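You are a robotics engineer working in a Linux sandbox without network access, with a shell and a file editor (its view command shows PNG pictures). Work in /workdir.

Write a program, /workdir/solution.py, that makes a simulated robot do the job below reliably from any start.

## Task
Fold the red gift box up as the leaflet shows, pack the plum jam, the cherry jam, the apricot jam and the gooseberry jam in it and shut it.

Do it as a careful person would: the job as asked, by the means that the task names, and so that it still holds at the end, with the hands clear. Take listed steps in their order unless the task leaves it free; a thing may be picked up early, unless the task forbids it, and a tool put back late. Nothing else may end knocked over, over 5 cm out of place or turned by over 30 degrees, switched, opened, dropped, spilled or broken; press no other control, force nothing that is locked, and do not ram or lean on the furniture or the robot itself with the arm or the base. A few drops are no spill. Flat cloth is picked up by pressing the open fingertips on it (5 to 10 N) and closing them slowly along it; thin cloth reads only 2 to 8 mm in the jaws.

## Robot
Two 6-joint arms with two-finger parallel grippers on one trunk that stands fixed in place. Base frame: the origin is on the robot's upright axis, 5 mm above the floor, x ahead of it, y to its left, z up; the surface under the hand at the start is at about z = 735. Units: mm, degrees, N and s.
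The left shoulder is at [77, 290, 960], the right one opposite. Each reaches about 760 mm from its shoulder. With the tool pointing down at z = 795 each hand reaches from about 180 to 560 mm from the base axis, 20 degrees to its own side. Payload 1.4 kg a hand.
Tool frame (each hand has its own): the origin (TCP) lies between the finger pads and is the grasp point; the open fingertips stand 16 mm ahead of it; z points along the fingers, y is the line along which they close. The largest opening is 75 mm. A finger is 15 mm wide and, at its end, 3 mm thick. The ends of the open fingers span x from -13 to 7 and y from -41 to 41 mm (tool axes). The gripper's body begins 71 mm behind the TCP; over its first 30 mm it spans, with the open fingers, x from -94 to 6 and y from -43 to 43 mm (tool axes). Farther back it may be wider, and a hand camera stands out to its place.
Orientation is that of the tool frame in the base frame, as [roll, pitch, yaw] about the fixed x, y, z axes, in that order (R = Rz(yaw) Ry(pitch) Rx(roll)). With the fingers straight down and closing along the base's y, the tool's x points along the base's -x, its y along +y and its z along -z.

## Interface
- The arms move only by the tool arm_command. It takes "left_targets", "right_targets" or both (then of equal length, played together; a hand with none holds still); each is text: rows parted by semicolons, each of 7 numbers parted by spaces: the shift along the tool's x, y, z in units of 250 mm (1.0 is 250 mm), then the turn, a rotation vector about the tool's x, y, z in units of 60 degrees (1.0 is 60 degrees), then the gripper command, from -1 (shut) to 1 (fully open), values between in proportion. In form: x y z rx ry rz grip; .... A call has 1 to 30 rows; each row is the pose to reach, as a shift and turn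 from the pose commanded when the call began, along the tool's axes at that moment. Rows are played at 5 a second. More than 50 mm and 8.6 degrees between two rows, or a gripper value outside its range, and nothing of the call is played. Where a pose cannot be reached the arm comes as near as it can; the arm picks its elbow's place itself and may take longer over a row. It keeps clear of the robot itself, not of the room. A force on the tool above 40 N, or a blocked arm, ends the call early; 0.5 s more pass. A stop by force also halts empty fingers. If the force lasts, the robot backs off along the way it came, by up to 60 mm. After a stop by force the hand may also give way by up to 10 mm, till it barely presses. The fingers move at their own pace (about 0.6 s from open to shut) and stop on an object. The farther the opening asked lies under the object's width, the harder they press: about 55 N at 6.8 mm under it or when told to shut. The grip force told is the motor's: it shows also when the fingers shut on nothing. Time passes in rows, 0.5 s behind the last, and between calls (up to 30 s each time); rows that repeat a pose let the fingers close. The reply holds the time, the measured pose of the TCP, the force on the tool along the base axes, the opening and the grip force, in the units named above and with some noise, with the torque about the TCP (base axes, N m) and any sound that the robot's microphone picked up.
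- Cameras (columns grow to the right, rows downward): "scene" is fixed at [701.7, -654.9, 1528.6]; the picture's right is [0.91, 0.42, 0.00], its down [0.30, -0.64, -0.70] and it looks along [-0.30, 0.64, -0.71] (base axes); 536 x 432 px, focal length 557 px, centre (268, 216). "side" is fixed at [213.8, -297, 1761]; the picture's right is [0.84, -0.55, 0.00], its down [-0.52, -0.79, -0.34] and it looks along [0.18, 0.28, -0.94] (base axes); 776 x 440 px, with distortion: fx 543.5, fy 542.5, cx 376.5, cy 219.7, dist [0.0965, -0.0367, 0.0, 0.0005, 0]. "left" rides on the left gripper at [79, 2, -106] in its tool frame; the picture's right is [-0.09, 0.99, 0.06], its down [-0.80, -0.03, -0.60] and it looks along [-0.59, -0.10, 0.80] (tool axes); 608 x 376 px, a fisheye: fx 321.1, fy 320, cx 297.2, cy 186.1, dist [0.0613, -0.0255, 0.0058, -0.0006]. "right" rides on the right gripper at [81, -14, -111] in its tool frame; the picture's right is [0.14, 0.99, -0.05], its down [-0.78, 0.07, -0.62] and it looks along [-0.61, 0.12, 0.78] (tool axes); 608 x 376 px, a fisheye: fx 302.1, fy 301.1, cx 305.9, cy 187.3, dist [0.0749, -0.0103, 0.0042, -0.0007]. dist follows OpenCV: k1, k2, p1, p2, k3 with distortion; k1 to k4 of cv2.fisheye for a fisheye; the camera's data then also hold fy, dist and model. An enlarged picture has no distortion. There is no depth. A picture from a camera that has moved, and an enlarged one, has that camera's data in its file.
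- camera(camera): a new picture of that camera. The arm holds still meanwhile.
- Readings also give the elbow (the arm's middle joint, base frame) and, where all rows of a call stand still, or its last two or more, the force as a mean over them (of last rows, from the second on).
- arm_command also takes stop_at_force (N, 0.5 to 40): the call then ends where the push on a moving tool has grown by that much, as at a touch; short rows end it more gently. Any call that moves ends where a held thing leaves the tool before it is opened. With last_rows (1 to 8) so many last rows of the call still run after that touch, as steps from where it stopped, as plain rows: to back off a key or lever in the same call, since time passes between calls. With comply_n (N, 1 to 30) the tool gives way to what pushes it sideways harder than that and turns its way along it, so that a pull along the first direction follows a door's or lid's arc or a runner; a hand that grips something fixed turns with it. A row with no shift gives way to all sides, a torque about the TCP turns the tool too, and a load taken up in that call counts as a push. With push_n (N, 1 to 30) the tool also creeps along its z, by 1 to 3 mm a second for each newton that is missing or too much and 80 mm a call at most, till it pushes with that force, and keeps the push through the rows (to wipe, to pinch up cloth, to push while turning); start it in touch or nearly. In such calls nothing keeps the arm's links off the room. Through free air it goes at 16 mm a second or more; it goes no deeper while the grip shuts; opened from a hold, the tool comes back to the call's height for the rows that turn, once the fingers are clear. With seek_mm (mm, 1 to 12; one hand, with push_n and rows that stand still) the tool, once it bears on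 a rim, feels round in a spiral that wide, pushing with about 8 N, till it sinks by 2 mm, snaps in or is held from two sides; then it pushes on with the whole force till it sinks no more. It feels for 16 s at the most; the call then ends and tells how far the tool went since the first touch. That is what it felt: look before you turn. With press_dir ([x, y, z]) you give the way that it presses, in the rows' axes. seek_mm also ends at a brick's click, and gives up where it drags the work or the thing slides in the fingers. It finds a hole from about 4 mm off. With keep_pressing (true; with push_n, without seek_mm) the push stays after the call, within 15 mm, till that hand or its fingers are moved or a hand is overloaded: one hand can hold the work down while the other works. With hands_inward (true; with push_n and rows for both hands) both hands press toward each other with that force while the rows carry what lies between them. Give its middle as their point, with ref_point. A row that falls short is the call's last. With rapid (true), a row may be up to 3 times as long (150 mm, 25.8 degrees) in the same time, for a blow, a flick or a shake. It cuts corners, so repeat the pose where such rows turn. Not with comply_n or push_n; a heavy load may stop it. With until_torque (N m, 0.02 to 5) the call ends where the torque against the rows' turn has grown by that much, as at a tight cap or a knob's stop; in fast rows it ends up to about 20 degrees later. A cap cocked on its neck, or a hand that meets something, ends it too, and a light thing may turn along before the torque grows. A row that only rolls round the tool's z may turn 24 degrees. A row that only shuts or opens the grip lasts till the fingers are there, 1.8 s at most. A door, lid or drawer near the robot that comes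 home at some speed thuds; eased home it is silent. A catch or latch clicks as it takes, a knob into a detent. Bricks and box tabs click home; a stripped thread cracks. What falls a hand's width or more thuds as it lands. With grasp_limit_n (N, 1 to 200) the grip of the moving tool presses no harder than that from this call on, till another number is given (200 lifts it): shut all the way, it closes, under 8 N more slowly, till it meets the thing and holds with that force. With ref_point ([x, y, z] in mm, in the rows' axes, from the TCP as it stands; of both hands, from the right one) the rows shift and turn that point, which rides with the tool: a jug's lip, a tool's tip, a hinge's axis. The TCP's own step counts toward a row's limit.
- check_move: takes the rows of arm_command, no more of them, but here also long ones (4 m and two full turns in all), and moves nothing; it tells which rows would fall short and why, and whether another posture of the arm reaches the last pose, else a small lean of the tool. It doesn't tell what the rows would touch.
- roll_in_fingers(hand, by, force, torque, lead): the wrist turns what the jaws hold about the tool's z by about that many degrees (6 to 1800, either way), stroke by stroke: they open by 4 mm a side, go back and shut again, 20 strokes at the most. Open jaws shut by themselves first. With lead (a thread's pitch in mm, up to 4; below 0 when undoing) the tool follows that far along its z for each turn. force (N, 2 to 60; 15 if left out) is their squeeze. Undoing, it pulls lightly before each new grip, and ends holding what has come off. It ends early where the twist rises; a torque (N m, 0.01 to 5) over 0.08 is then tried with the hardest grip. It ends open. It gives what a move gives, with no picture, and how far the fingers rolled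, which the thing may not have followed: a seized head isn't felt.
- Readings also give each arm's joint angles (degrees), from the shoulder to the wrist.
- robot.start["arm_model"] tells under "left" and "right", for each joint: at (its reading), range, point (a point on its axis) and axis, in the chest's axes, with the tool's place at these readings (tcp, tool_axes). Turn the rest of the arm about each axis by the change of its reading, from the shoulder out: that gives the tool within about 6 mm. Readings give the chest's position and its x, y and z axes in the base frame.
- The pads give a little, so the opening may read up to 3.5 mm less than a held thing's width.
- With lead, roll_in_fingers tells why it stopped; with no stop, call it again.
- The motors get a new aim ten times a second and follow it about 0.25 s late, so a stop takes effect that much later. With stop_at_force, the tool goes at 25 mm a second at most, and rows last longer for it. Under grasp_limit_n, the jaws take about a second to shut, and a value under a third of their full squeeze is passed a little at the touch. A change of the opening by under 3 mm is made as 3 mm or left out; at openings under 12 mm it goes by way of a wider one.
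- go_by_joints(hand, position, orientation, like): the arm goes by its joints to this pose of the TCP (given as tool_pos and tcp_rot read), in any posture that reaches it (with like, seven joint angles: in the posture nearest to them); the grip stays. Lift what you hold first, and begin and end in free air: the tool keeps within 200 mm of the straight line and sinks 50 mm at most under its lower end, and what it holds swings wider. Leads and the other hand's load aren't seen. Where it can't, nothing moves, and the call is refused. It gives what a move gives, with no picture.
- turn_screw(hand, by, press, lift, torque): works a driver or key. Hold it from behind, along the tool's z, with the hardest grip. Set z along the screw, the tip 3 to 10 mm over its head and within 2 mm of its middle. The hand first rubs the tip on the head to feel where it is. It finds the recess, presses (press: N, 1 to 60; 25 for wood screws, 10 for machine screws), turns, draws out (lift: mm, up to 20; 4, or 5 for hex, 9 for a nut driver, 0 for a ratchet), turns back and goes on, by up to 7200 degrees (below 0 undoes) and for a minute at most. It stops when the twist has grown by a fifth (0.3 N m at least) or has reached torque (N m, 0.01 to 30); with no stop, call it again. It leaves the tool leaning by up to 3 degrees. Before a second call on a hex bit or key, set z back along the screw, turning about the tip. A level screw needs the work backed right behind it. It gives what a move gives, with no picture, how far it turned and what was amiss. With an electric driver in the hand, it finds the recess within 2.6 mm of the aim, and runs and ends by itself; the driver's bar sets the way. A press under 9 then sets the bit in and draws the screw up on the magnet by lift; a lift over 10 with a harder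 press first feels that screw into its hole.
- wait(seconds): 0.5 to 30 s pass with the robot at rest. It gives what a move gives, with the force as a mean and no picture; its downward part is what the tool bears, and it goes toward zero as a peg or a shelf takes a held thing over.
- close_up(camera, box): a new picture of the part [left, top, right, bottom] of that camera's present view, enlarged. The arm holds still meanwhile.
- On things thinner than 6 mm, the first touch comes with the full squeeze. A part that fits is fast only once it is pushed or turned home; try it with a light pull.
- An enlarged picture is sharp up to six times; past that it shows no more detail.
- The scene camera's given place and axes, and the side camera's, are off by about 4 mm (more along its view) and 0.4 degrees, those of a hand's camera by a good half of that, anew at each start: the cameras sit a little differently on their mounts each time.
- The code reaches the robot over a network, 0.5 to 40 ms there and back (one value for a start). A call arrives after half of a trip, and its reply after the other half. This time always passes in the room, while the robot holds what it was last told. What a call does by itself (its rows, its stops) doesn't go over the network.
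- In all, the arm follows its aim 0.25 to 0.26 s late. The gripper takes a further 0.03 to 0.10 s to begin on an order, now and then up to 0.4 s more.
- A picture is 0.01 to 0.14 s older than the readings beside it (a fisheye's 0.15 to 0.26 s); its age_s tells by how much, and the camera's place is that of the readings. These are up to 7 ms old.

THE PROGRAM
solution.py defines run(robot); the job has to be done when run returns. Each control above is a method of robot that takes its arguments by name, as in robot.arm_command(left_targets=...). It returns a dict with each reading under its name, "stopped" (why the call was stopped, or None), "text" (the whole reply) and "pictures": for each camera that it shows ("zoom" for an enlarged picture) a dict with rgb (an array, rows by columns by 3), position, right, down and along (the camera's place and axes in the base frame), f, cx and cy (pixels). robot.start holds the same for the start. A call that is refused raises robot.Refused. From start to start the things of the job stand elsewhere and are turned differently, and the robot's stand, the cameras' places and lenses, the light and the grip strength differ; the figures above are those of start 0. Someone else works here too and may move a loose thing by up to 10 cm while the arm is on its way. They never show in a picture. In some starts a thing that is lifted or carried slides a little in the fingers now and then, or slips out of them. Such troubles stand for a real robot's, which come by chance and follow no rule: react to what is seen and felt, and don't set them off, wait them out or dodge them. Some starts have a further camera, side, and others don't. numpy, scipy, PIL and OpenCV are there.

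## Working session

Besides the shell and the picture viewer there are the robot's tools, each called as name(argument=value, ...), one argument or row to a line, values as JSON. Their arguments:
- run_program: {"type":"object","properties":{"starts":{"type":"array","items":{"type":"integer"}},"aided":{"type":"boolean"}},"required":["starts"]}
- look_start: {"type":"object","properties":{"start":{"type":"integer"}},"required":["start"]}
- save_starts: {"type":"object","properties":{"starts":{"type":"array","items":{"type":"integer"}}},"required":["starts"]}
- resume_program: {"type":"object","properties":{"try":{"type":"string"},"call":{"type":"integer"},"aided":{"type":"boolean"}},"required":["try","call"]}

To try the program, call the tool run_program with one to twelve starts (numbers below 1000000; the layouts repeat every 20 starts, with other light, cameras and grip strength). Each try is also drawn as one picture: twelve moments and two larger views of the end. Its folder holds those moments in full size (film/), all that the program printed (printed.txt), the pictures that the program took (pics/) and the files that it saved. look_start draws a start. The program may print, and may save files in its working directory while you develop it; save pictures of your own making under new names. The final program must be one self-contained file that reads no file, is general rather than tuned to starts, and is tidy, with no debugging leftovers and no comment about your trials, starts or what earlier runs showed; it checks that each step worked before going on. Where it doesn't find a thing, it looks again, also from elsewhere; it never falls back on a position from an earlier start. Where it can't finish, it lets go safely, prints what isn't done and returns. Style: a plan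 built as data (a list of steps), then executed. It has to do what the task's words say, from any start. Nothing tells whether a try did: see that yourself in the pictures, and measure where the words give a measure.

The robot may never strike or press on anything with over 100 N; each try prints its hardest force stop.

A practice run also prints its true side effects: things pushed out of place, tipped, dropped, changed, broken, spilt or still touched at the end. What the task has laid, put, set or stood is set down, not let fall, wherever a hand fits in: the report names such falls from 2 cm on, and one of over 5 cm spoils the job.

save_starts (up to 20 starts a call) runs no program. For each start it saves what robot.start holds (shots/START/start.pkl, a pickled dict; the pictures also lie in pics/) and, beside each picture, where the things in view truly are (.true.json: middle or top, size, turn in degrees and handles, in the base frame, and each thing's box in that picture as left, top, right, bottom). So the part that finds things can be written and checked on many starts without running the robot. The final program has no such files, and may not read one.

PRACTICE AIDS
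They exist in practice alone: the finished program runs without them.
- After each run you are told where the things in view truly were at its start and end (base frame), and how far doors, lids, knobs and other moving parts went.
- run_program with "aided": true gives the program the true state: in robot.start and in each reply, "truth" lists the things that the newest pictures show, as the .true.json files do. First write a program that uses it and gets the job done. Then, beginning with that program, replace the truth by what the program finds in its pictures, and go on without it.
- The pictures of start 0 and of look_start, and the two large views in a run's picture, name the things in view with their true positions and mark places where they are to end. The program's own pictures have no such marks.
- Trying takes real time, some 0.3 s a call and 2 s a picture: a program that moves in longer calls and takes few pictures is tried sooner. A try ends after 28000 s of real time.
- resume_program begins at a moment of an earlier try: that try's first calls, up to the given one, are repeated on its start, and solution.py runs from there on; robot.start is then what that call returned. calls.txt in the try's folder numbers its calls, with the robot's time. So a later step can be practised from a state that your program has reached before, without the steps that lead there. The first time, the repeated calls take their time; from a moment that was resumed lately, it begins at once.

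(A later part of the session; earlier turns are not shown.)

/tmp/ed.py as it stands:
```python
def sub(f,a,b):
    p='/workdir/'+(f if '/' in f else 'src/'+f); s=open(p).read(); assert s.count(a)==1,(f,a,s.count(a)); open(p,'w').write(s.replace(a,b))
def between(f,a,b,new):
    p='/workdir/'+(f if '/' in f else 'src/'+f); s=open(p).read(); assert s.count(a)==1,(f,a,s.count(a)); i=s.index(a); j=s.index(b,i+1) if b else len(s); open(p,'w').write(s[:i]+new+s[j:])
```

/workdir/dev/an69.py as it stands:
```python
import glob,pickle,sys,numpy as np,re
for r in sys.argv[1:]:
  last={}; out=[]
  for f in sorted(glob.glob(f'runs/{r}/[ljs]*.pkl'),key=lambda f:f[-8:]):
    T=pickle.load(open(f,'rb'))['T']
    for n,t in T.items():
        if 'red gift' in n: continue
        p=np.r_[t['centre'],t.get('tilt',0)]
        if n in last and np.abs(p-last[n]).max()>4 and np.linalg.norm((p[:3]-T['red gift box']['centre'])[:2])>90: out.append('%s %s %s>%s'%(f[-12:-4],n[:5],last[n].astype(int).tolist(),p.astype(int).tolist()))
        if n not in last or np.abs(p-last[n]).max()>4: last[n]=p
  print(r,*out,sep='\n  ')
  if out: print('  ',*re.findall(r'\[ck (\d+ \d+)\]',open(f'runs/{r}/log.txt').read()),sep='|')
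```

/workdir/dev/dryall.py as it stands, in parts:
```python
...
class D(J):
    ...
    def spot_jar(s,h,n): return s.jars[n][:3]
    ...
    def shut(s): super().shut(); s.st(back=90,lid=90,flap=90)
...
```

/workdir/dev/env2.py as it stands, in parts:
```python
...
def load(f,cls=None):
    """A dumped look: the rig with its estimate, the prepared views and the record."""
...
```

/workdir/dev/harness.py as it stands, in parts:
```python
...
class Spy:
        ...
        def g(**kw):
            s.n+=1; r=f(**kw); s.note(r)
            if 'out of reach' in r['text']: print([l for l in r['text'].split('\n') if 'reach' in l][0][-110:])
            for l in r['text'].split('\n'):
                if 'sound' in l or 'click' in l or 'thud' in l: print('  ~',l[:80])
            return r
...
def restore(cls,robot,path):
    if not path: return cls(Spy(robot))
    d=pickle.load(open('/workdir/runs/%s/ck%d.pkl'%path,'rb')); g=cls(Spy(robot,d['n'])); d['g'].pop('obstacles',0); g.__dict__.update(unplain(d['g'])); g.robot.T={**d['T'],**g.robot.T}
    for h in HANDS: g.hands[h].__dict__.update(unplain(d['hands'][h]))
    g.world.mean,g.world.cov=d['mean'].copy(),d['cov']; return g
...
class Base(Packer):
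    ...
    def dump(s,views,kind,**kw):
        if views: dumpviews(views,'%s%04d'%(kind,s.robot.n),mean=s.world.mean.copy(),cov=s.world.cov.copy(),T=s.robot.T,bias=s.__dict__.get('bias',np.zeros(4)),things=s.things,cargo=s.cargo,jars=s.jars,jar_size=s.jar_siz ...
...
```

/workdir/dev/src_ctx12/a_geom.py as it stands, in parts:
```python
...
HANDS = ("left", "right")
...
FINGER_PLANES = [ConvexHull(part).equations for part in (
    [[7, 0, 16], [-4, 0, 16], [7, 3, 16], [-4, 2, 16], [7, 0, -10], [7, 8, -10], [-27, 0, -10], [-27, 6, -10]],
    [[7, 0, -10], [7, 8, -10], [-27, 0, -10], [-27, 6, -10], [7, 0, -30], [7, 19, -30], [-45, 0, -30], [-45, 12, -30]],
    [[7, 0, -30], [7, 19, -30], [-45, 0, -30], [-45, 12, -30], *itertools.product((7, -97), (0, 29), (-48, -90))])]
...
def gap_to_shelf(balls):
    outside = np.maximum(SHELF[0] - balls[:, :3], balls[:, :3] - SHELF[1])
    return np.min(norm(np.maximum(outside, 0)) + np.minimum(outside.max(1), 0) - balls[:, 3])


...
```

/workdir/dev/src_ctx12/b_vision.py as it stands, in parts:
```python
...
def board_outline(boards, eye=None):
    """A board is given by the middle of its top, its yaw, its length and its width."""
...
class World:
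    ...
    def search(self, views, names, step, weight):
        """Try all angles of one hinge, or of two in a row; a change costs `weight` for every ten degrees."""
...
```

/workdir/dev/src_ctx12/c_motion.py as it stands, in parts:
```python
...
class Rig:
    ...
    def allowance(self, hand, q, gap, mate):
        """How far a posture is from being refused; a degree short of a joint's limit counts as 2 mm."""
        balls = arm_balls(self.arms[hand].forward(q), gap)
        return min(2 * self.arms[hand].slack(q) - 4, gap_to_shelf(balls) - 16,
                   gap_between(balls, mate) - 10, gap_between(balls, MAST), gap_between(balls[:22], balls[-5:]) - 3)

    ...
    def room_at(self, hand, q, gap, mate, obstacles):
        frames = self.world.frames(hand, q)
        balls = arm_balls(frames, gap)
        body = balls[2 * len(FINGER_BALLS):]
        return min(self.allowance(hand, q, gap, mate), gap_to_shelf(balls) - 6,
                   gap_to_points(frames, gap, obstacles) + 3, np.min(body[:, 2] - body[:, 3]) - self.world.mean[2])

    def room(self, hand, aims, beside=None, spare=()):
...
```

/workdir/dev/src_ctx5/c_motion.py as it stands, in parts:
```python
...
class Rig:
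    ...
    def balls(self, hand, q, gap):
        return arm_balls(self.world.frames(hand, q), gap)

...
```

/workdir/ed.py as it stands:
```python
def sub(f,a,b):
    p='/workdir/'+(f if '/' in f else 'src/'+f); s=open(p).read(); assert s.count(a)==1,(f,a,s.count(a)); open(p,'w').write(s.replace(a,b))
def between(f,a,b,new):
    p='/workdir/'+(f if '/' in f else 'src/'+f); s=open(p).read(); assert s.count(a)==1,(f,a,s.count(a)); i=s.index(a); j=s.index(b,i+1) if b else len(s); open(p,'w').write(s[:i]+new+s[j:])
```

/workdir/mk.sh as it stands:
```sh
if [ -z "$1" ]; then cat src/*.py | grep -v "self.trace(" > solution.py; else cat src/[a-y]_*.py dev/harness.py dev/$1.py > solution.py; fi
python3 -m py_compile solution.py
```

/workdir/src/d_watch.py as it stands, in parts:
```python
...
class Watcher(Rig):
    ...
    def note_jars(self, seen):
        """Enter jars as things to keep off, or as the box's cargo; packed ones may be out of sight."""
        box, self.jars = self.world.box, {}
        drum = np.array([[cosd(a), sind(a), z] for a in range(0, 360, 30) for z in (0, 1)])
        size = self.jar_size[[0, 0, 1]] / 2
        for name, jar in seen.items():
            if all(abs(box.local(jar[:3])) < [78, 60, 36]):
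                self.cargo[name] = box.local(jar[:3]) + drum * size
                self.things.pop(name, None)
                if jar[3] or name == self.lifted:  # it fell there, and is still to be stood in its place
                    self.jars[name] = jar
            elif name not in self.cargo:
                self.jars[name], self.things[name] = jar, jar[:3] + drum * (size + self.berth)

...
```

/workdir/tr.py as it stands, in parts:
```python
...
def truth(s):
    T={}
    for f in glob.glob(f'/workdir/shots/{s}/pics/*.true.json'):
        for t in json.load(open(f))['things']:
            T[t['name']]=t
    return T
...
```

```bash
cd /workdir && for r in 096_start2001 096_start17; do grep -v '^$' runs/$r/log.txt | tail -n +9 | cut -c1-130; done
```

```text
== 2 raise the left side
slide [345.  65.  -6.]: |:  r(141,-218,0 g0)|: box=308,-136,3 r(138,-224,0 g0)|: box=307,-137,-1 r(138,-224,-1 g0)|: box=306,-137,
look box=301,-134,-8 s 1.00 p0.3/-0.7 
slide [345.  65.  -6.]: |: box=317,-80,-10 l(-4,-21,3 g70)|: box=334,-19,-10 l(-4,-16,3 g70)|: box=350,43,-10 l(-4,-10,3 g70)|
look box=350,46,-10 s 1.00 p0.6/-0.6 
-3 F28/0:  l(105,22,33 g57)|raise the left side: the left arm stopped: stopped in row 1 (left hand): the force on the tool passed 
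look box=349,46,-10 LFE=1 LBE=1 s 1.00 p0.1/-0.5 
-3 F26/12: box=351,46,-10 l(71,28,1 g66)|-3 F28/10:  l(71,27,1 g66)|0 F28/10: LS=4 l(69,29,0 g66)|4 F27/17: LS=9 l(68,29,0 g66)|8 
look box=343,47,-9 LS=18 s 1.00 p0.7/-0.4 
-3 F27/14: box=345,47,-9 l(65,51,0 g70)|-3 F28/14:  l(65,51,0 g70)|0 F27/11: LS=22 l(63,52,-1 g69)|4 F27/7: LS=27 l(62,52,-3 g68)|
look box=342,47,-8 LS=28 s 1.00 p0.4/-0.5 
-3 F27/10: box=344,47,-8 l(63,54,0 g68)|-3 F28/10:  l(62,54,-1 g68)|0 F27/13: LS=32 l(61,55,-3 g66)|4 F27/13: LS=39 l(61,55,-4 g64
look box=342,46,-8 LS=69 LFE=1 s 1.00 p0.4/-0.0 
-3 F26/0: box=344,45,-8 r(49,-49,-4 g61)|-3 F26/0: box=345,45,-8 LS=77 r(49,-49,-4 g48)|0 F27/9: LS=92 r(47,-49,-4 g40)|4 F26/10: 
look box=337,44,-8 LS=84 LFE=1 LBE=1 s 1.00 p0.8/-0.4 
cpu 19 [ck 298 2]
== 3 raise the right side
slide [353. -15.  -6.]: |: box=344,30,-9 l(1,-35,3 g70)|: box=349,14,-9 l(3,-37,3 g70)|: box=354,-3,-9 l(5,-39,2 g70)|
look  s 1.00 p0.4/-0.3 
-3 F28/11: box=352,-3,-9 l(-74,23,1 g69)|-3 F30/11:  l(-74,23,1 g69)|0 F30/11: RS=2 l(-74,24,1 g69)|4 F29/10: RS=8 l(-73,24,1 g69)
look RS=20 s 0.99 p0.5/0.1 
-3 F29/15: box=351,-3,-8 l(-72,25,1 g69)|-3 F28/15:  l(-72,25,1 g69)|0 F28/13: RS=23 l(-72,25,1 g68)|4 F30/9: RS=29 l(-71,24,1 g68
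look box=356,-4,-8 RS=33 s 1.00 p0.7/-0.5 inner+3 
-3 F28/10: box=354,-3,-8 RS=34 l(-68,47,1 g67)|-3 F27/8: RS=44 l(-68,47,1 g60)|0 F27/0: RS=61 l(-69,47,1 g50)|4 F28/0: RS=80 l(-68
look RS=75 RFE=-1 RBE=-1 s 0.98 p0.1/-0.2 
-3 F30/7: box=352,-3,-8 l(-58,49,1 g65)|-3 F28/2: box=351,-3,-7 l(-57,49,1 g55)|0 F30/0: RS=85 l(-58,49,1 g41)|4 F30/11: RS=104 l(
look box=352,-3,-7 RS=83 RFE=0 RBE=0 s 0.98 p0.4/-0.8 inner+5 
cpu 10 [ck 453 3]
== 2 raise the left side
slide [337. 105. -12.]: |: box=285,19,-6 l(4,-22,3 g70)|: box=306,51,-9 l(8,-13,2 g70)|: box=322,78,-13 l(12,-4,2 g70)|
look box=322,79,-13 s 1.00 p0.2/-0.7 
-3 F29/15: box=323,79,-13 r(66,-54,0 g70)|-3 F28/14: box=323,79,-14 r(67,-53,0 g70)|0 F29/14: LS=2 r(67,-53,0 g70)|4 F29/13: box=3
look box=320,80,-14 LS=22 s 1.00 p0.9/-0.2 
-3 F29/14: box=322,79,-14 r(65,-30,0 g69)|-3 F28/13:  r(65,-30,0 g69)|0 F29/11: LS=25 r(64,-30,0 g68)|4 F29/14: LS=31 r(63,-30,0 g
look box=320,80,-14 LS=60 s 1.00 p0.6/-0.5 
-3 F29/0: box=322,79,-14 r(49,-30,0 g65)|-3 F29/2: box=324,79,-14 LS=84 r(50,-31,0 g39)|0 F29/9: LS=92 r(49,-31,0 g38)|4 F30/8: LS
look box=323,80,-15 LS=83 LFE=0 LBE=0 s 1.00 p0.6/-0.0 
cpu 7 [ck 208 2]
== 3 raise the right side
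slide [345.  25. -18.]: |: box=332,63,-16 l(1,-32,4 g70)|: box=340,46,-17 l(1,-32,3 g70)|: box=347,29,-18 l(4,-32,4 g70)|
look  s 1.00 p0.5/-0.3 
-3 F28/7: box=346,30,-18 l(-76,31,-1 g66)|-3 F31/16:  l(-77,31,-3 g66)|0 F32/14: RS=4 l(-77,31,-2 g66)|4 F31/13: RS=9 l(-76,30,-2 
look box=346,29,-18 RS=22 s 1.00 p0.4/-0.1 
-3 F27/8: box=345,30,-18 l(-75,6,-2 g65)|-3 F31/14:  l(-75,6,-3 g64)|0 F31/12: RS=26 l(-75,6,-3 g64)|4 F31/8: RS=32 l(-74,5,-2 g63
look RS=36 s 1.00 p0.4/-0.1 
-3 F27/3: box=344,31,-18 RS=41 l(-69,7,-3 g63)|-3 F28/7: box=343,31,-18 RS=50 l(-68,8,-3 g57)|0 F30/0: RS=66 l(-68,7,-2 g46)|4 F30
look box=344,30,-18 RS=75 RFE=0 RBE=0 s 0.97 p0.3/-0.0 
-3 F31/6: box=342,31,-18 l(-59,8,-3 g64)|-3 F30/3: box=341,32,-18 l(-59,7,-2 g52)|0 F31/0: box=341,32,-17 RS=86 l(-59,8,-2 g39)|4 
look box=342,32,-17 RS=85 RFE=-5 RBE=-4 s 0.83 p0.8/-0.8 inner+7 
cpu 10 [ck 363 3]
```

```bash
cd /workdir && sed -n '/^TIP/,/^class Camera/p' src/a_geom.py | grep -v '^$' | head -150; python3 dev/an69.py 096_start2001
```

```text
TIP = np.array([0, 0, 16.0])
HEEL = np.array([-87.0, 0, -71])  # the far edge of the gripper's body
OPEN = 75.0
# Balls (x, y, z, radius) that cover a finger, the gripper's body and the wrist motor.
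FINGER_BALLS = np.array([[1, 1, 11, 5], [-3, 2, 0, 7], [-9, 3, -12, 10], [-3, 9, -28, 11],
                         [-28, 5, -32, 11], [-6, 16, -48, 15], [-62, 10, -52, 14]], float)
BODY_BALLS = np.array([[-14, 30, -72, 22], [-14, -30, -72, 22], [-80, 32, -70, 22],
                       [-80, -32, -70, 22], [-44, 0, -112, 36], [40, 0, -112, 12],
                       [89, 0, -116, 22], [-40, 0, -174, 38]], float)
MOTOR_BALLS = np.array([[68, 0, 0, 35], [64, 0, 26, 34], [10, 0, 68, 48]], float)
FINGER_HULL = np.array([[7, 0, 16], [-4, 0, 16], [7, 2, 16], [7, 8, -10], [7, 29, -48], [7, 29, -60],
                        [7, 0, -60], [-45, 0, -30], [-97, 0, -48], [-97, 29, -52]], float)
FINGER_PLANES = [ConvexHull(part).equations for part in (
    [[7, 0, 16], [-4, 0, 16], [7, 3, 16], [-4, 2, 16], [7, 0, -10], [7, 8, -10], [-27, 0, -10], [-27, 6, -10]],
    [[7, 0, -10], [7, 8, -10], [-27, 0, -10], [-27, 6, -10], [7, 0, -30], [7, 19, -30], [-45, 0, -30], [-45, 12, -30]],
    [[7, 0, -30], [7, 19, -30], [-45, 0, -30], [-45, 12, -30], *itertools.product((7, -97), (0, 29), (-48, -90))])]
Frames = namedtuple("Frames", "tcp tool axes points wrist")
class Arm:
    """The kinematics of one arm; joint angles are taken as for the left one."""
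    def __init__(self, hand, start):
        model = start["arm_model"][hand]
        self.hand = hand
        self.foot = np.r_[model["point"][0][:2], start["chest position"][2]]
        sign = 1 if hand == "left" else -1
        self.signs = np.array([sign, 1, 1, 1, sign, sign])
        limits = np.array([self.angles(ends) for ends in np.array(model["range"]).T])
        self.low, self.high = limits.min(0), limits.max(0)
    def angles(self, reading):
        middle = np.array([0, 0, 90, 90, 90, 0.0])
        return (np.asarray(reading, float)[JOINTS] - middle) * self.signs
    def forward(self, q):
        swing = turn(Z, -q[0])
        upper, fore, wrist = (swing @ turn(Y, pitch) for pitch in np.cumsum(q[1:4]))
        shoulder = self.foot + 20 * swing[:, 0]
        elbow = shoulder + UPPER_ARM * upper[:, 2]
        knuckle = elbow + fore @ FOREARM
        centre = knuckle - WRIST_DROP * wrist[:, 2]
        tool = wrist @ turn(X, q[4]) @ turn(Z, q[5]) @ DOWN
        across = swing[:, 1]
        axes = np.array([-Z, across, across, across, wrist[:, 0], -tool[:, 2]])
        points = np.array([self.foot, shoulder, elbow, knuckle, centre, centre])
        return Frames(centre - tool @ WRIST, tool, axes, points, wrist)
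    def inverse(self, tcp, tool):
        """Joint angles for a pose; they lie outside the limits where it can't be reached."""
        centre = tcp + tool @ WRIST - self.foot
        swing = atan2d(centre[1], centre[0])
        m = turn(Z, -swing) @ tool @ DOWN
        pitch = atan2d(m[0, 2], m[2, 2])
        out = np.hypot(*centre[:2]) - 20 + WRIST_DROP * sind(pitch)
        up = centre[2] + WRIST_DROP * cosd(pitch)
        span, fore = np.hypot(out, up), norm(FOREARM)
        lift, bend = np.degrees(np.arccos(np.clip(
            [(UPPER_ARM**2 + span**2 - fore**2) / (2 * UPPER_ARM * span),
             (span**2 - UPPER_ARM**2 - fore**2) / (2 * UPPER_ARM * fore)], -1, 1)))
        shoulder = atan2d(out, up) - lift
        elbow = bend - atan2d(FOREARM[0], FOREARM[2])
        return np.array([-swing, shoulder, elbow, pitch - shoulder - elbow,
                         np.degrees(np.arcsin(-m[1, 2])), atan2d(m[1, 0], m[1, 1])])
    def rows(self, start, end):
        """The fewest even steps between two postures of which each fits into a row."""
        for count in itertools.count(int(abs(end - start).max() / 9) + 1):
            postures = np.linspace(start, end, count + 1)
            frames = [self.forward(q) for q in postures]
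            if all(norm(b.tcp - a.tcp) < 40 and norm(rotvec(b.tool @ a.tool.T)) < 8
                   for a, b in zip(frames, frames[1:])):
                return postures[1:]
    def slack(self, q):
        """How far the joints stay from their limits, from a stretched elbow and from folding into the arm's foot."""
        return min(np.min(q - self.low), np.min(self.high - q), q[2] + 62, q[1] + 62)
    def weight_torque(self, q):
        frames = self.forward(q)
        _, shoulder, elbow, knuckle, centre, _ = frames.points
        masses = np.array([(shoulder + elbow) / 2, (elbow + knuckle) / 2, centre + 60 * frames.wrist[:, 0],
                           centre, centre + frames.tool @ [10, 0, 75]])
        arms = [LINK_MASS[k:] @ (masses[k:] - point) for k, point in zip((0, 0, 1, 2, 3, 4), frames.points)]
        return np.sum(np.cross(arms, -0.00981 * Z) * frames.axes, 1)
    def levers(self, q, at=TIP):
        """Rows that turn a force at a point of the tool into joint torques (N m)."""
        frames = self.forward(q)
        return np.cross(frames.axes, frames.tcp + frames.tool @ at - frames.points) / 1000
def arm_balls(frames, gap):
    """Balls that cover an arm; those of the fingers come first, the five of the upper arm last."""
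    finger = FINGER_BALLS + [0, gap / 2, 0, 0]
    hand = np.vstack([finger, finger * [1, -1, 1, 1], BODY_BALLS])
    _, shoulder, elbow, knuckle, centre, _ = frames.points
    links = np.vstack([np.linspace(knuckle, elbow, 6)[1:], np.linspace(elbow, shoulder, 6)[1:]])
    return np.vstack([np.c_[hand[:, :3] @ frames.tool.T + frames.tcp, hand[:, 3]],
                      np.c_[MOTOR_BALLS[:, :3] @ frames.wrist.T + centre, MOTOR_BALLS[:, 3]],
                      np.c_[links, [42, 44, 50, 62, 55, 48, 48, 48, 48, 55]]])
def gap_between(balls, others):
    return np.min(cdist(balls[:, :3], others[:, :3]) - balls[:, None, 3] - others[:, 3])
def gap_to_points(frames, gap, points):
    """How far an arm stays from some points."""
    body = arm_balls(frames, gap)[2 * len(FINGER_BALLS):]
    local = (points - frames.tcp) @ frames.tool
    local[:, 1] = abs(local[:, 1]) - gap / 2
    fingers = [(local @ planes[:, :3].T + planes[:, 3]).max(1) for planes in FINGER_PLANES]
    return min(np.min(fingers, initial=99), np.min(cdist(points, body[:, :3]) - body[:, 3], initial=99))
def gap_to_shelf(balls):
    outside = np.maximum(SHELF[0] - balls[:, :3], balls[:, :3] - SHELF[1])
    return np.min(norm(np.maximum(outside, 0)) + np.minimum(outside.max(1), 0) - balls[:, 3])
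# ---------------------------------------------------------------- the box
HALF_CARD = 1.5
# A panel hinges on its parent along the line through `pivot`; flat, it reaches out along `out`.
Panel = namedtuple("Panel", "parent pivot out outline")
def mirrored(half):
    return half + [(-u, v) for u, v in reversed(half)]
def make_panels():
    panels = {
        "floor": Panel(None, NONE, X, mirrored([(91.5, -76.6), (91.5, 76.5)])),
        "front": Panel("floor", 76.5 * Y, Y, mirrored([(93.2, 76.5), (93.2, 127.6)])),
        "top": Panel("front", 127.6 * Y, Y, mirrored([(89.2, 127.6), (89.2, 134.2)])),
        "inner": Panel("top", 134.2 * Y, Y, mirrored([(89, 134.2), (86, 183.8), (67, 183.8), (65, 186.7),
                                                      (35, 186.7), (33, 183.8)])),
        "back": Panel("floor", -76.6 * Y, -Y, mirrored([(91.7, -127.8), (91.7, -76.6)])),
        "lid": Panel("back", -127.8 * Y, -Y, mirrored([(88, -270.7), (88, -127.8)])),
        "flap": Panel("lid", -270.7 * Y, -Y, mirrored([(70.5, -314.3), (82.3, -270.7)])),
    }
    side = [(91.5, -74), (142.8, -74), (142.8, 74), (91.5, 74)]
    ear = [(95, 73.2), (141, 73.2), (141, 114), (131, 132.7), (95, 132.7)]
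    wing = [(87, -264.8), (129.7, -248.7), (129.7, -181.5), (118.5, -160), (112, -150), (104, -141.5),
            (94, -135.7), (87, -134.5)]
    for name, s in (("left", 1), ("right", -1)):
        def placed(outline, t=1):
            return [(s * u, t * v) for u, v in outline][::s * t]
        panels[f"{name} side"] = Panel("floor", 91.5 * s * X, s * X, placed(side))
        panels[f"{name} front ear"] = Panel(f"{name} side", 73.2 * Y, Y, placed(ear))
        panels[f"{name} back ear"] = Panel(f"{name} side", -73.2 * Y, -Y, placed(ear, -1))
        panels[f"{name} wing"] = Panel("lid", 87 * s * X, s * X, placed(wing))
    return panels
def rim_points(panel, spacing=4.0):
    """Points along a flat panel's outline, with the outward direction at each."""
    corners = np.c_[panel.outline, np.zeros(len(panel.outline))]
    points, outward = [], []
    for a, b in zip(corners, np.roll(corners, -1, 0)):
        count = int(norm(b - a) / spacing)
        points += [a + (b - a) * (k + 0.5) / count for k in range(count)]
        outward += [np.cross(unit(b - a), Z)] * count
    return np.array(points), np.array(outward)
def face_points(panel, spacing=12.0):
    outline = np.array(panel.outline, np.float32)
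    grid = itertools.product(*(np.linspace(a + 3, b - 3, max(1, round((b - a) / spacing)))
                               for a, b in zip(outline.min(0), outline.max(0))))
    return np.array([(u, v, 0) for u, v in grid if cv2.pointPolygonTest(outline, (u, v), True) > 2])
PANELS = make_panels()
HINGES = list(PANELS)[1:]
WALLS = [name for name in PANELS if "side" in name or "ear" in name]
SQUARED = ["front", "top", "inner", *(name for name in WALLS if "back" not in name)]  # by the locked front wall
RIMS = {name: rim_points(panel) for name, panel in PANELS.items()}
FACES = {name: face_points(panel) for name, panel in PANELS.items()}
096_start2001
  look0175 cherr [527, -22, 764, 0]>[532, -23, 764, 0]
  look0175 goose [527, 50, 764, 0]>[549, 39, 764, 0]
  look0175 jam b [526, -69, 741, 0]>[531, -70, 741, 0]
  |59 0|93 1|298 2|453 3
```

```bash
cd /workdir && grep -n "things" src/*.py dev/harness.py | cut -c1-190; cat dev/da.sh; cat $(grep -o "dev/[a-z0-9_]*\.py" dev/da.sh | head -1)
```

```text
src/c_motion.py:71:        self.things = {}  # points on all that must not be touched, by name
src/c_motion.py:112:        return np.vstack([box.standing(panels), *self.things.values(), *cargo])
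src/d_watch.py:98:        if "board" not in self.things:
src/d_watch.py:113:        self.things["board"] = np.vstack(board_outline(board * [[1] * 6, [1] * 5 + [0]])[0])
src/d_watch.py:116:        """Enter jars as things to keep off, or as the box's cargo; packed ones may be out of sight."""
src/d_watch.py:123:                self.things.pop(name, None)
src/d_watch.py:127:                self.jars[name], self.things[name] = jar, jar[:3] + drum * (size + self.berth)
src/e_work.py:60:        """How far the box stays from the other things and from tipping off the table."""
src/g_pack.py:107:            points = self.things.pop(name)
src/g_pack.py:109:            self.things[name] = points
src/g_pack.py:114:            del self.things[name]
dev/harness.py:64:        if views: dumpviews(views,'%s%04d'%(kind,s.robot.n),mean=s.world.mean.copy(),cov=s.world.cov.copy(),T=s.robot.T,bias=s.__dict__.get('bias',np.zeros(4)),things=s.thi
dev/harness.py:74:        if t: P=(s.things['board']-t['centre'])@turn(Z,t['yaw']); print('board',P.min(0)[:2],P.max(0)[:2],t['size'])
export OMP_NUM_THREADS=1 OPENBLAS_NUM_THREADS=1
(python3 dev/dryall.py 0 1 2 3 4 5 6 7 8 9 > /tmp/a.txt 2>&1 & python3 dev/dryall.py 10 11 12 13 14 15 16 17 18 19 > /tmp/b.txt 2>&1; wait); cat /tmp/a.txt /tmp/b.txt | sed -E 's/(\|[0-9]+ )+(\|[0-9]+)/\2/g; s/slide//g' | cut -c1-420
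# dry run of the whole plan with idealised outcomes
exec(open('/workdir/dev/env2.py').read()); exec(open('/workdir/dev/harness.py').read())
def checkpoint(*a): pass
class D(J):
    verbose=False
    def st(s,**k):
        for n,v in k.items(): n=n.replace('_',' '); s.robot.T['red gift box '+TN.get(n,n)]={'now':v}
    def look(s,*n): cheat(s)
    def gap(s,h): return s.jar_size[0] if s.__dict__.get('pk') else 10. if s.hands[h].aim.finger=='heel' else 60.
    def where(s,h,finger=0): return s.hands[h].aim.by(finger)
    def survey(s): s.park(*HANDS); cheat(s); s.world.mean[2]=s.robot.box().place[2]; s.table_edge=s.world.box.cloud()[:,0].min()-8
    def slide(s,pose):
        sw=s.sliding_ways; L=[]; s.sliding_ways=lambda b,p:(L.append(p),sw(b,p))[1]; super().slide(pose); del s.sliding_ways; pose=L[-1] if L else np.r_[s.world.box.pose[:2],pose[2]]; t=s.robot.T['red gift box']; t['centre'][:2]=pose[:2]; t['yaw']=pose[2]+180; s.log.append('slide(%d,%d,%d)'%tuple(pose))
    def arrange(s,plan):
        w=super().arrange(plan); s.log.append('%s%d'%(w.hand[0],plan(s.world.box)[0])+'R'*int(bool(w.hold) and s.world['back']>30 and s.world['right wing']<80 and w.hold.force[2]==-20)); return w
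    def raise_side(s,n): a=s.world[n]; super().raise_side(n); s.st(**{n:28 if a<10 else 65 if a<40 else 87})
    def fold_ear(s,n): super().fold_ear(n); s.st(**{n:80})
    def raise_front(s): a=s.world['inner']; super().raise_front(); s.st(inner=11) if a<5 else s.st(front=52,top=30,inner=21)
    def lock_front(s): super().lock_front(); s.st(front=90,top=90,inner=90,left_side=90,right_side=90,left_front_ear=90,right_front_ear=90)
    def crease(s,n,*a): super().crease(n,*a); s.st(**{n:98})
    def raise_back(s): a=s.world['flap']; super().raise_back(); s.st(flap=18) if a<5 else s.st(back=45,lid=24)
    def fold_wing(s,n): a=s.world[n]; super().fold_wing(n); a<45 and s.st(**{n:60})
    def fold_flap(s): super().fold_flap(); s.st(flap=49)
    def pack(s,n): s.pk=1; super().pack(n); s.robot.T[n+' jam']['centre']=s.jars[n][:3]
    def spot_jar(s,h,n): return s.jars[n][:3]
    def find_jars(s):
        T=s.robot.T; s.jar_size=np.array(T['plum jam']['size'][1:]); s.note_jars({n:np.r_[T[n+' jam']['centre'],0,0,s.jar_size] for n in JAMS}); t=T.get('jam board')
        if t: s.things['board']=np.vstack(board_outline(np.r_[t['centre'],t['yaw'],t['size'][:2]]*[[1]*6,[1]*5+[0]])[0])+4*Z
    def shut(s): super().shut(); s.st(back=90,lid=90,flap=90)
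import io,contextlib
for n in map(int,sys.argv[1:]):
    r=DryRobot(n); g=r.g=D(Spy(r)); g.robot.T=truth(n); g.log=[]; t0=time.time()
    if os.environ.get('CAL'): k0=g.world.slot['scene'][0]; g.world.mean[k0:]=pickle.load(open(glob.glob('/workdir/runs/%s/ck*.pkl'%os.environ['CAL'])[0],'rb'))['mean'][k0:]
    for k,step in enumerate(PLAN):
        g.log.append('|%d'%k); o=io.StringIO()
        with contextlib.redirect_stdout(o): ok=carry_out(g,step._replace(tries=3))
        g.log+=list({l.split(': ',1)[1] for l in o.getvalue().split('\n') if l.startswith(step.title)})
        if not ok: g.log.append('FAIL'); break
    print(n,'%.0fs'%(time.time()-t0),' '.join(x for x in g.log if not re.fullmatch(r'[lr]([6-9]|\d\d)',x)),flush=True)
def per(ways,holds=None,spare=(),n=6):
    for w in itertools.islice(ways,n):
        A=[*w.aims,*w.back]; print(w.hand[0],[int(g.room_alone(w.hand,[a],spare)) for a in A])
        if holds:
            H=sorted([(int(min(g.room_alone(other(w.hand),[h,h.shifted(60*Z)]),g.room(w.hand,A,h))),k,h) for k,h in enumerate(holds(g.world.box,other(w.hand)))])[-1]; print('   hold',H[:2],int(g.room_alone(other(w.hand),[H[2],H[2].shifted(60*Z)])),[int(g.room(w.hand,[a],H[2])) for a in A])
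```

```bash
cd /workdir && sh dev/da.sh > /dev/null 2>&1; python3 - <<'E'
exec(open('/workdir/ed.py').read())
sub('dev/dryall.py',"def spot_jar(s,h,n): return s.jars[n][:3]","def spot_jar(s,h,j): return j[:3]")
E
sh dev/da.sh > /tmp/before.txt; cat /tmp/before.txt | cut -c1-200
```

```text
0 23s |2 (353,25,-6) |3 l4 |20
1 33s |2 (309,-135,-6) (345,65,-6) |3 (361,-15,-12) |4 l4 |14 (361,-15,-6) |18 r5 |20
2 20s |2 (361,-15,-6) |3 r5 |13 r2 |20
3 29s |2 l3 |3 (361,-55,-6) |4 l3 |13 r3 |14 (361,-15,-6) |16 r4 |20
4 28s |2 (304,98,0) (353,-15,0) |3 (353,-15,-6) (369,-15,-6) |6 r4 |13 r4 |20
5 22s |2 (335,-51,-6) |3 (369,-15,-6) |4 l2 |13 r1 |16 r3 |20
6 21s |2 (361,-15,-6) |3 r5 |17 r5 |20
7 22s |2 (341,108,-6) (361,-15,-6) |3 r5 |13 (361,-15,-12) |14 r5 |20
8 21s |2 (361,-15,-6) |3 r5 |13 r4 |16 r2 |19 r3 |20
9 21s |2 (355,-14,-6) |3 r1 r4 |13 r4 |20
10 18s |2 (361,-15,-12) |14 r3 |20
11 58s |2 (284,-33,-6) (361,-95,-6) |4 (353,-55,0) |13 r2 (361,-15,-6) |16 l3 |20
12 23s |2 (361,-55,-6) r4 r4 |4 l0 |13 (353,-15,-6) |20
13 20s |2 (361,-15,-6) |3 r5 |13 r1 |20
14 19s |2 (361,-15,-6) |3 r5 |4 l3 |18 l2 |20
15 22s |2 (361,-15,-6) |3 r5 |20
16 19s |13 (361,-15,-6) |20
17 60s |2 (361,-15,-6) |3 r5 |6 r2 |10 r1 |13 r1 |16 r5 |17 (353,-95,-18) |18 (361,-15,-6) |20
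18 20s |2 (361,-15,-6) |3 r5 |20
19 22s |2 (361,-15,-6) |3 r5 |13 r2 |20
```

```bash
cd /workdir && python3 - <<'E'
exec(open('/workdir/ed.py').read())
sub('src/a_geom.py','''def gap_to_points(frames, gap, points):''','''def gap_to_hull(hull, points):
    """How far some points stay outside a convex body."""
    return np.min((points @ hull.equations[:, :3].T + hull.equations[:, 3]).max(1), initial=99)


def gap_to_points(frames, gap, points):''')
sub('src/a_geom.py','FINGER_PLANES = [ConvexHull(part).equations for part in (','FINGER_PARTS = [ConvexHull(part) for part in (')
sub('src/a_geom.py','''    fingers = [(local @ planes[:, :3].T + planes[:, 3]).max(1) for planes in FINGER_PLANES]
    return min(np.min(fingers, initial=99), np.min(cdist(points, body[:, :3]) - body[:, 3], initial=99))''','''    return min(*(gap_to_hull(part, local) for part in FINGER_PARTS),
               np.min(cdist(points, body[:, :3]) - body[:, 3], initial=99))''')
sub('src/c_motion.py','self.things = {}  # points on all that must not be touched, by name','self.things = {}  # the hulls of all that must not be touched, by name')
sub('src/c_motion.py','*self.things.values(), *cargo])','*(thing.points for thing in self.things.values()), *cargo])')
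sub('src/c_motion.py','''        return min(self.allowance(hand, q, gap, mate), gap_to_shelf(balls) - 6,
''','''        return min(self.allowance(hand, q, gap, mate), gap_to_shelf(balls) - 6,
                   *(gap_to_hull(thing, balls[:, :3]) - 2 for thing in self.things.values()),
''')
sub('src/d_watch.py','''        self.things["board"] = np.vstack(board_outline(board * [[1] * 6, [1] * 5 + [0]])[0])''','''        top = board_outline(board[None])[0][0]
        self.things["board"] = ConvexHull(np.vstack([top, top - 14 * Z]))''')
sub('src/d_watch.py','''                self.jars[name], self.things[name] = jar, jar[:3] + drum * (size + self.berth)''','''                self.jars[name] = jar
                self.things[name] = ConvexHull(jar[:3] + np.vstack([drum * (size + self.berth), -drum[1::2] * size]))''')
sub('src/g_pack.py','points = self.things.pop(name)','hull = self.things.pop(name)')
sub('src/g_pack.py','self.things[name] = points','self.things[name] = hull')
sub('dev/harness.py',"P=(s.things['board']-","P=(s.things['board'].points-")
sub('dev/harness.py',"    for h in HANDS: g.hands[h].__dict__","    g.things={k:v if hasattr(v,'points') else ConvexHull(np.vstack([v,v-14*Z])) for k,v in g.things.items()}\n    for h in HANDS: g.hands[h].__dict__")
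sub('dev/dryall.py',"s.things['board']=np.vstack(board_outline(np.r_[t['centre'],t['yaw'],t['size'][:2]]*[[1]*6,[1]*5+[0]])[0])+4*Z","P=board_outline(np.r_[t['centre'],t['yaw'],t['size'][:2]][None])[0][0]+4*Z; s.things['board']=ConvexHull(np.vstack([P,P-14*Z]))")
E
grep -n FINGER_PLANES src/*.py; sh dev/da.sh > /tmp/after.txt; diff <(cut -d' ' -f1,3- /tmp/before.txt) <(cut -d' ' -f1,3- /tmp/after.txt) | grep '^>' | cut -c1-250; cut -d' ' -f2 /tmp/after.txt | tr '\n' ' '; cat tr.py; python3 -c "
from tr import truth
print([n for n in range(20) if 'jam board' in truth(n)])"
```

```text
> 1 |2 (309,-135,-6) (345,65,-6) |3 (361,-15,-12) |4 (361,-15,-6) |18 r5 |20
> 3 |2 l3 |3 (361,-55,-6) |4 l2 |13 r3 |14 (361,-15,-6) |16 r4 |20
> 4 |2 (304,98,-6) (353,25,-6) |3 l4 |20
> 10 |2 (353,-15,-6) |3 (369,-15,-6) |4 l3 |13 (361,-15,-12) |14 r3 |20
> 11 |2 (284,-33,0) (345,-95,0) |3 (345,-95,-12) |4 (345,-95,0) |5 (361,-15,-6) |16 l3 |20
> 12 |2 (312,-80,0) (345,-55,0) |3 (361,25,-6) |4 l0 |20
> 14 |2 (345,-55,0) |3 (361,25,-6) |4 (353,-55,-6) |14 (361,-15,-6) |18 l2 |20
> 17 |2 (361,-15,-6) |3 r5 |6 (345,-15,-12) |14 r4 (353,25,-6) |16 r0 |17 r5 |20
> 19 |2 (353,-15,-6) |3 (369,-15,-6) |13 (353,-15,-6) |20
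23s 43s 23s 26s 27s 22s 23s 25s 23s 23s 25s 48s 30s 24s 24s 24s 21s 25s 22s 25s import json,glob,numpy as np
def truth(s):
    T={}
    for f in glob.glob(f'/workdir/shots/{s}/pics/*.true.json'):
        for t in json.load(open(f))['things']:
            T[t['name']]=t
    return T
if __name__=='__main__':
    names=set()
    for s in range(20):
        T=truth(s); names|=set(T)
        b=T['red gift box']
        print(s,b['centre'],b['size'],b['yaw'],T['red gift box inside']['size'],[(n[:3],T[n]['centre']) for n in T if 'jam' in n],T['plum jam']['size'])
    print(names)
[1]
```

```bash
cd /workdir && cat > dev/an84.py <<'E'
exec(open('/workdir/dev/env2.py').read())
B={}
for r in sorted(glob.glob('/workdir/runs/0[789]*')):
    s=int(re.search(r'start(\d+)',r)[1])%20
    cks=sorted(glob.glob(r+'/ck*.pkl'),key=lambda f:int(re.search(r'ck(\d+)',f)[1]))
    if len(cks)>1 and int(re.search(r'ck(\d+)',cks[1])[1])<120:
        b=pickle.load(open(cks[1],'rb'))['g'].get('things',{}).get('board')
        if b is not None: b=getattr(b,'points',b); B[s]=b[:len(b)//2]
print(sorted(B)); pickle.dump(B,open('/workdir/dev/boards.pk','wb'))
E
python3 dev/an84.py; python3 - <<'E'
exec(open('/workdir/ed.py').read())
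between('dev/dryall.py',"        if t: P=board_outline","    def shut(s)","        P=pickle.load(open('/workdir/dev/boards.pk','rb'))[n%20].copy(); P[:,2]=s.world.mean[2]+6; s.things['board']=ConvexHull(np.vstack([P,P-14*Z]))\n")
E
sh dev/da.sh | cut -c1-250
```

```text
[0, 1, 2, 3, 4, 5, 6, 7, 8, 9, 10, 11, 12, 13, 14, 15, 16, 17, 18, 19]
0 32s |2 (353,25,-6) |3 l4 |19 l5 |20
1 39s |2 (309,-135,-6) (345,65,-6) |3 (361,-15,-12) |4 (353,-15,-6) |20
2 27s |2 (361,-15,-6) |3 r5 |13 r2 |20
3 43s |2 l3 |3 (361,-55,6) |4 l2 |6 (361,-55,-6) |13 r3 |14 (361,-15,-6) |16 r4 |18 r5 |20
4 29s |2 (304,98,-6) (345,-15,-6) |3 (369,-15,-6) |6 r4 |13 r4 |20
5 31s |2 (335,-51,-6) |3 (369,-15,-6) |4 l2 |13 r1 |16 r3 |17 l5 |19 r5 |20
6 27s |2 (361,-15,-6) |3 r5 |17 r5 |20
7 29s |2 (341,108,-6) (361,-15,-6) |3 r5 |13 (361,-15,-12) |14 r5 |20
8 29s |2 (361,-15,-6) |3 r5 |13 r4 |16 r2 |19 r4 |20
9 29s |2 (355,-14,-6) |3 r1 r4 |13 r4 |20
10 32s |2 (353,-15,-6) |3 (369,-15,-6) |4 l3 |13 (361,-15,-12) |14 r3 |20
11 47s |2 (284,-33,0) (345,-95,0) |3 (361,-55,6) |4 l1 |6 r2 |10 r3 |13 (361,-15,-6) |16 l3 |20
12 37s |2 (312,-80,0) (345,-55,0) |3 (361,25,-6) |4 l0 |20
13 29s |2 (361,-15,-6) |3 r5 |13 r1 |20
14 35s |2 (321,-15,0) |3 (361,-15,6) |13 (361,-15,-6) |18 l2 |20
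15 29s |2 (361,-15,-6) |3 r5 |20
16 25s |13 (361,-15,-6) |20
17 30s |2 (337,105,-12) |3 l0 l5 |7 r2 |9 l5 |10 (337,25,-12) |14 (361,65,-6) |15 (361,65,0) |16 (353,65,-6) |17 r5 |20
18 27s |2 (361,-15,-6) |3 r5 |20
19 29s |2 (345,25,-6) |3 (361,-15,-12) |14 r2 |20
```

```bash
cd /workdir && cp -r src dev/src_ctx12b && sh mk.sh x7 && awk 'length>120' src/*.py | grep -v trace; cat dev/x7.py; cat sm.sh
```

```text
def run(robot):
    g=restore(J,robot,None); logged(lambda: steps(g))
# compact summary of a run: tries per step, troubles
for r in "$@"; do python3 - $r <<'PY'
import sys,re
r=sys.argv[1]; t=open(f'/workdir/runs/{r}/log.txt').read()
out=[]
for blk in t.split('\n== ')[1:]:
    k,title=blk.split('\n')[0].split(' ',1); n=blk.count('\nlook'); sl=blk.count('slide [')
    tr=[m[:60] for m in re.findall(re.escape(title)+r': (.*)',blk)]
    base={'2':4,'3':4,'8':3,'12':3,'13':2,'14':2}.get(k,1)
    if n>base or tr or sl or 'RESCUE' in blk: out.append(f"{k}:{n}"+'s'*sl+'R'*blk.count('RESCUE')+(str(tr) if tr else ''))
print(r,' '.join(out),'FAILED'*('FAILED' in t))
PY
done
```

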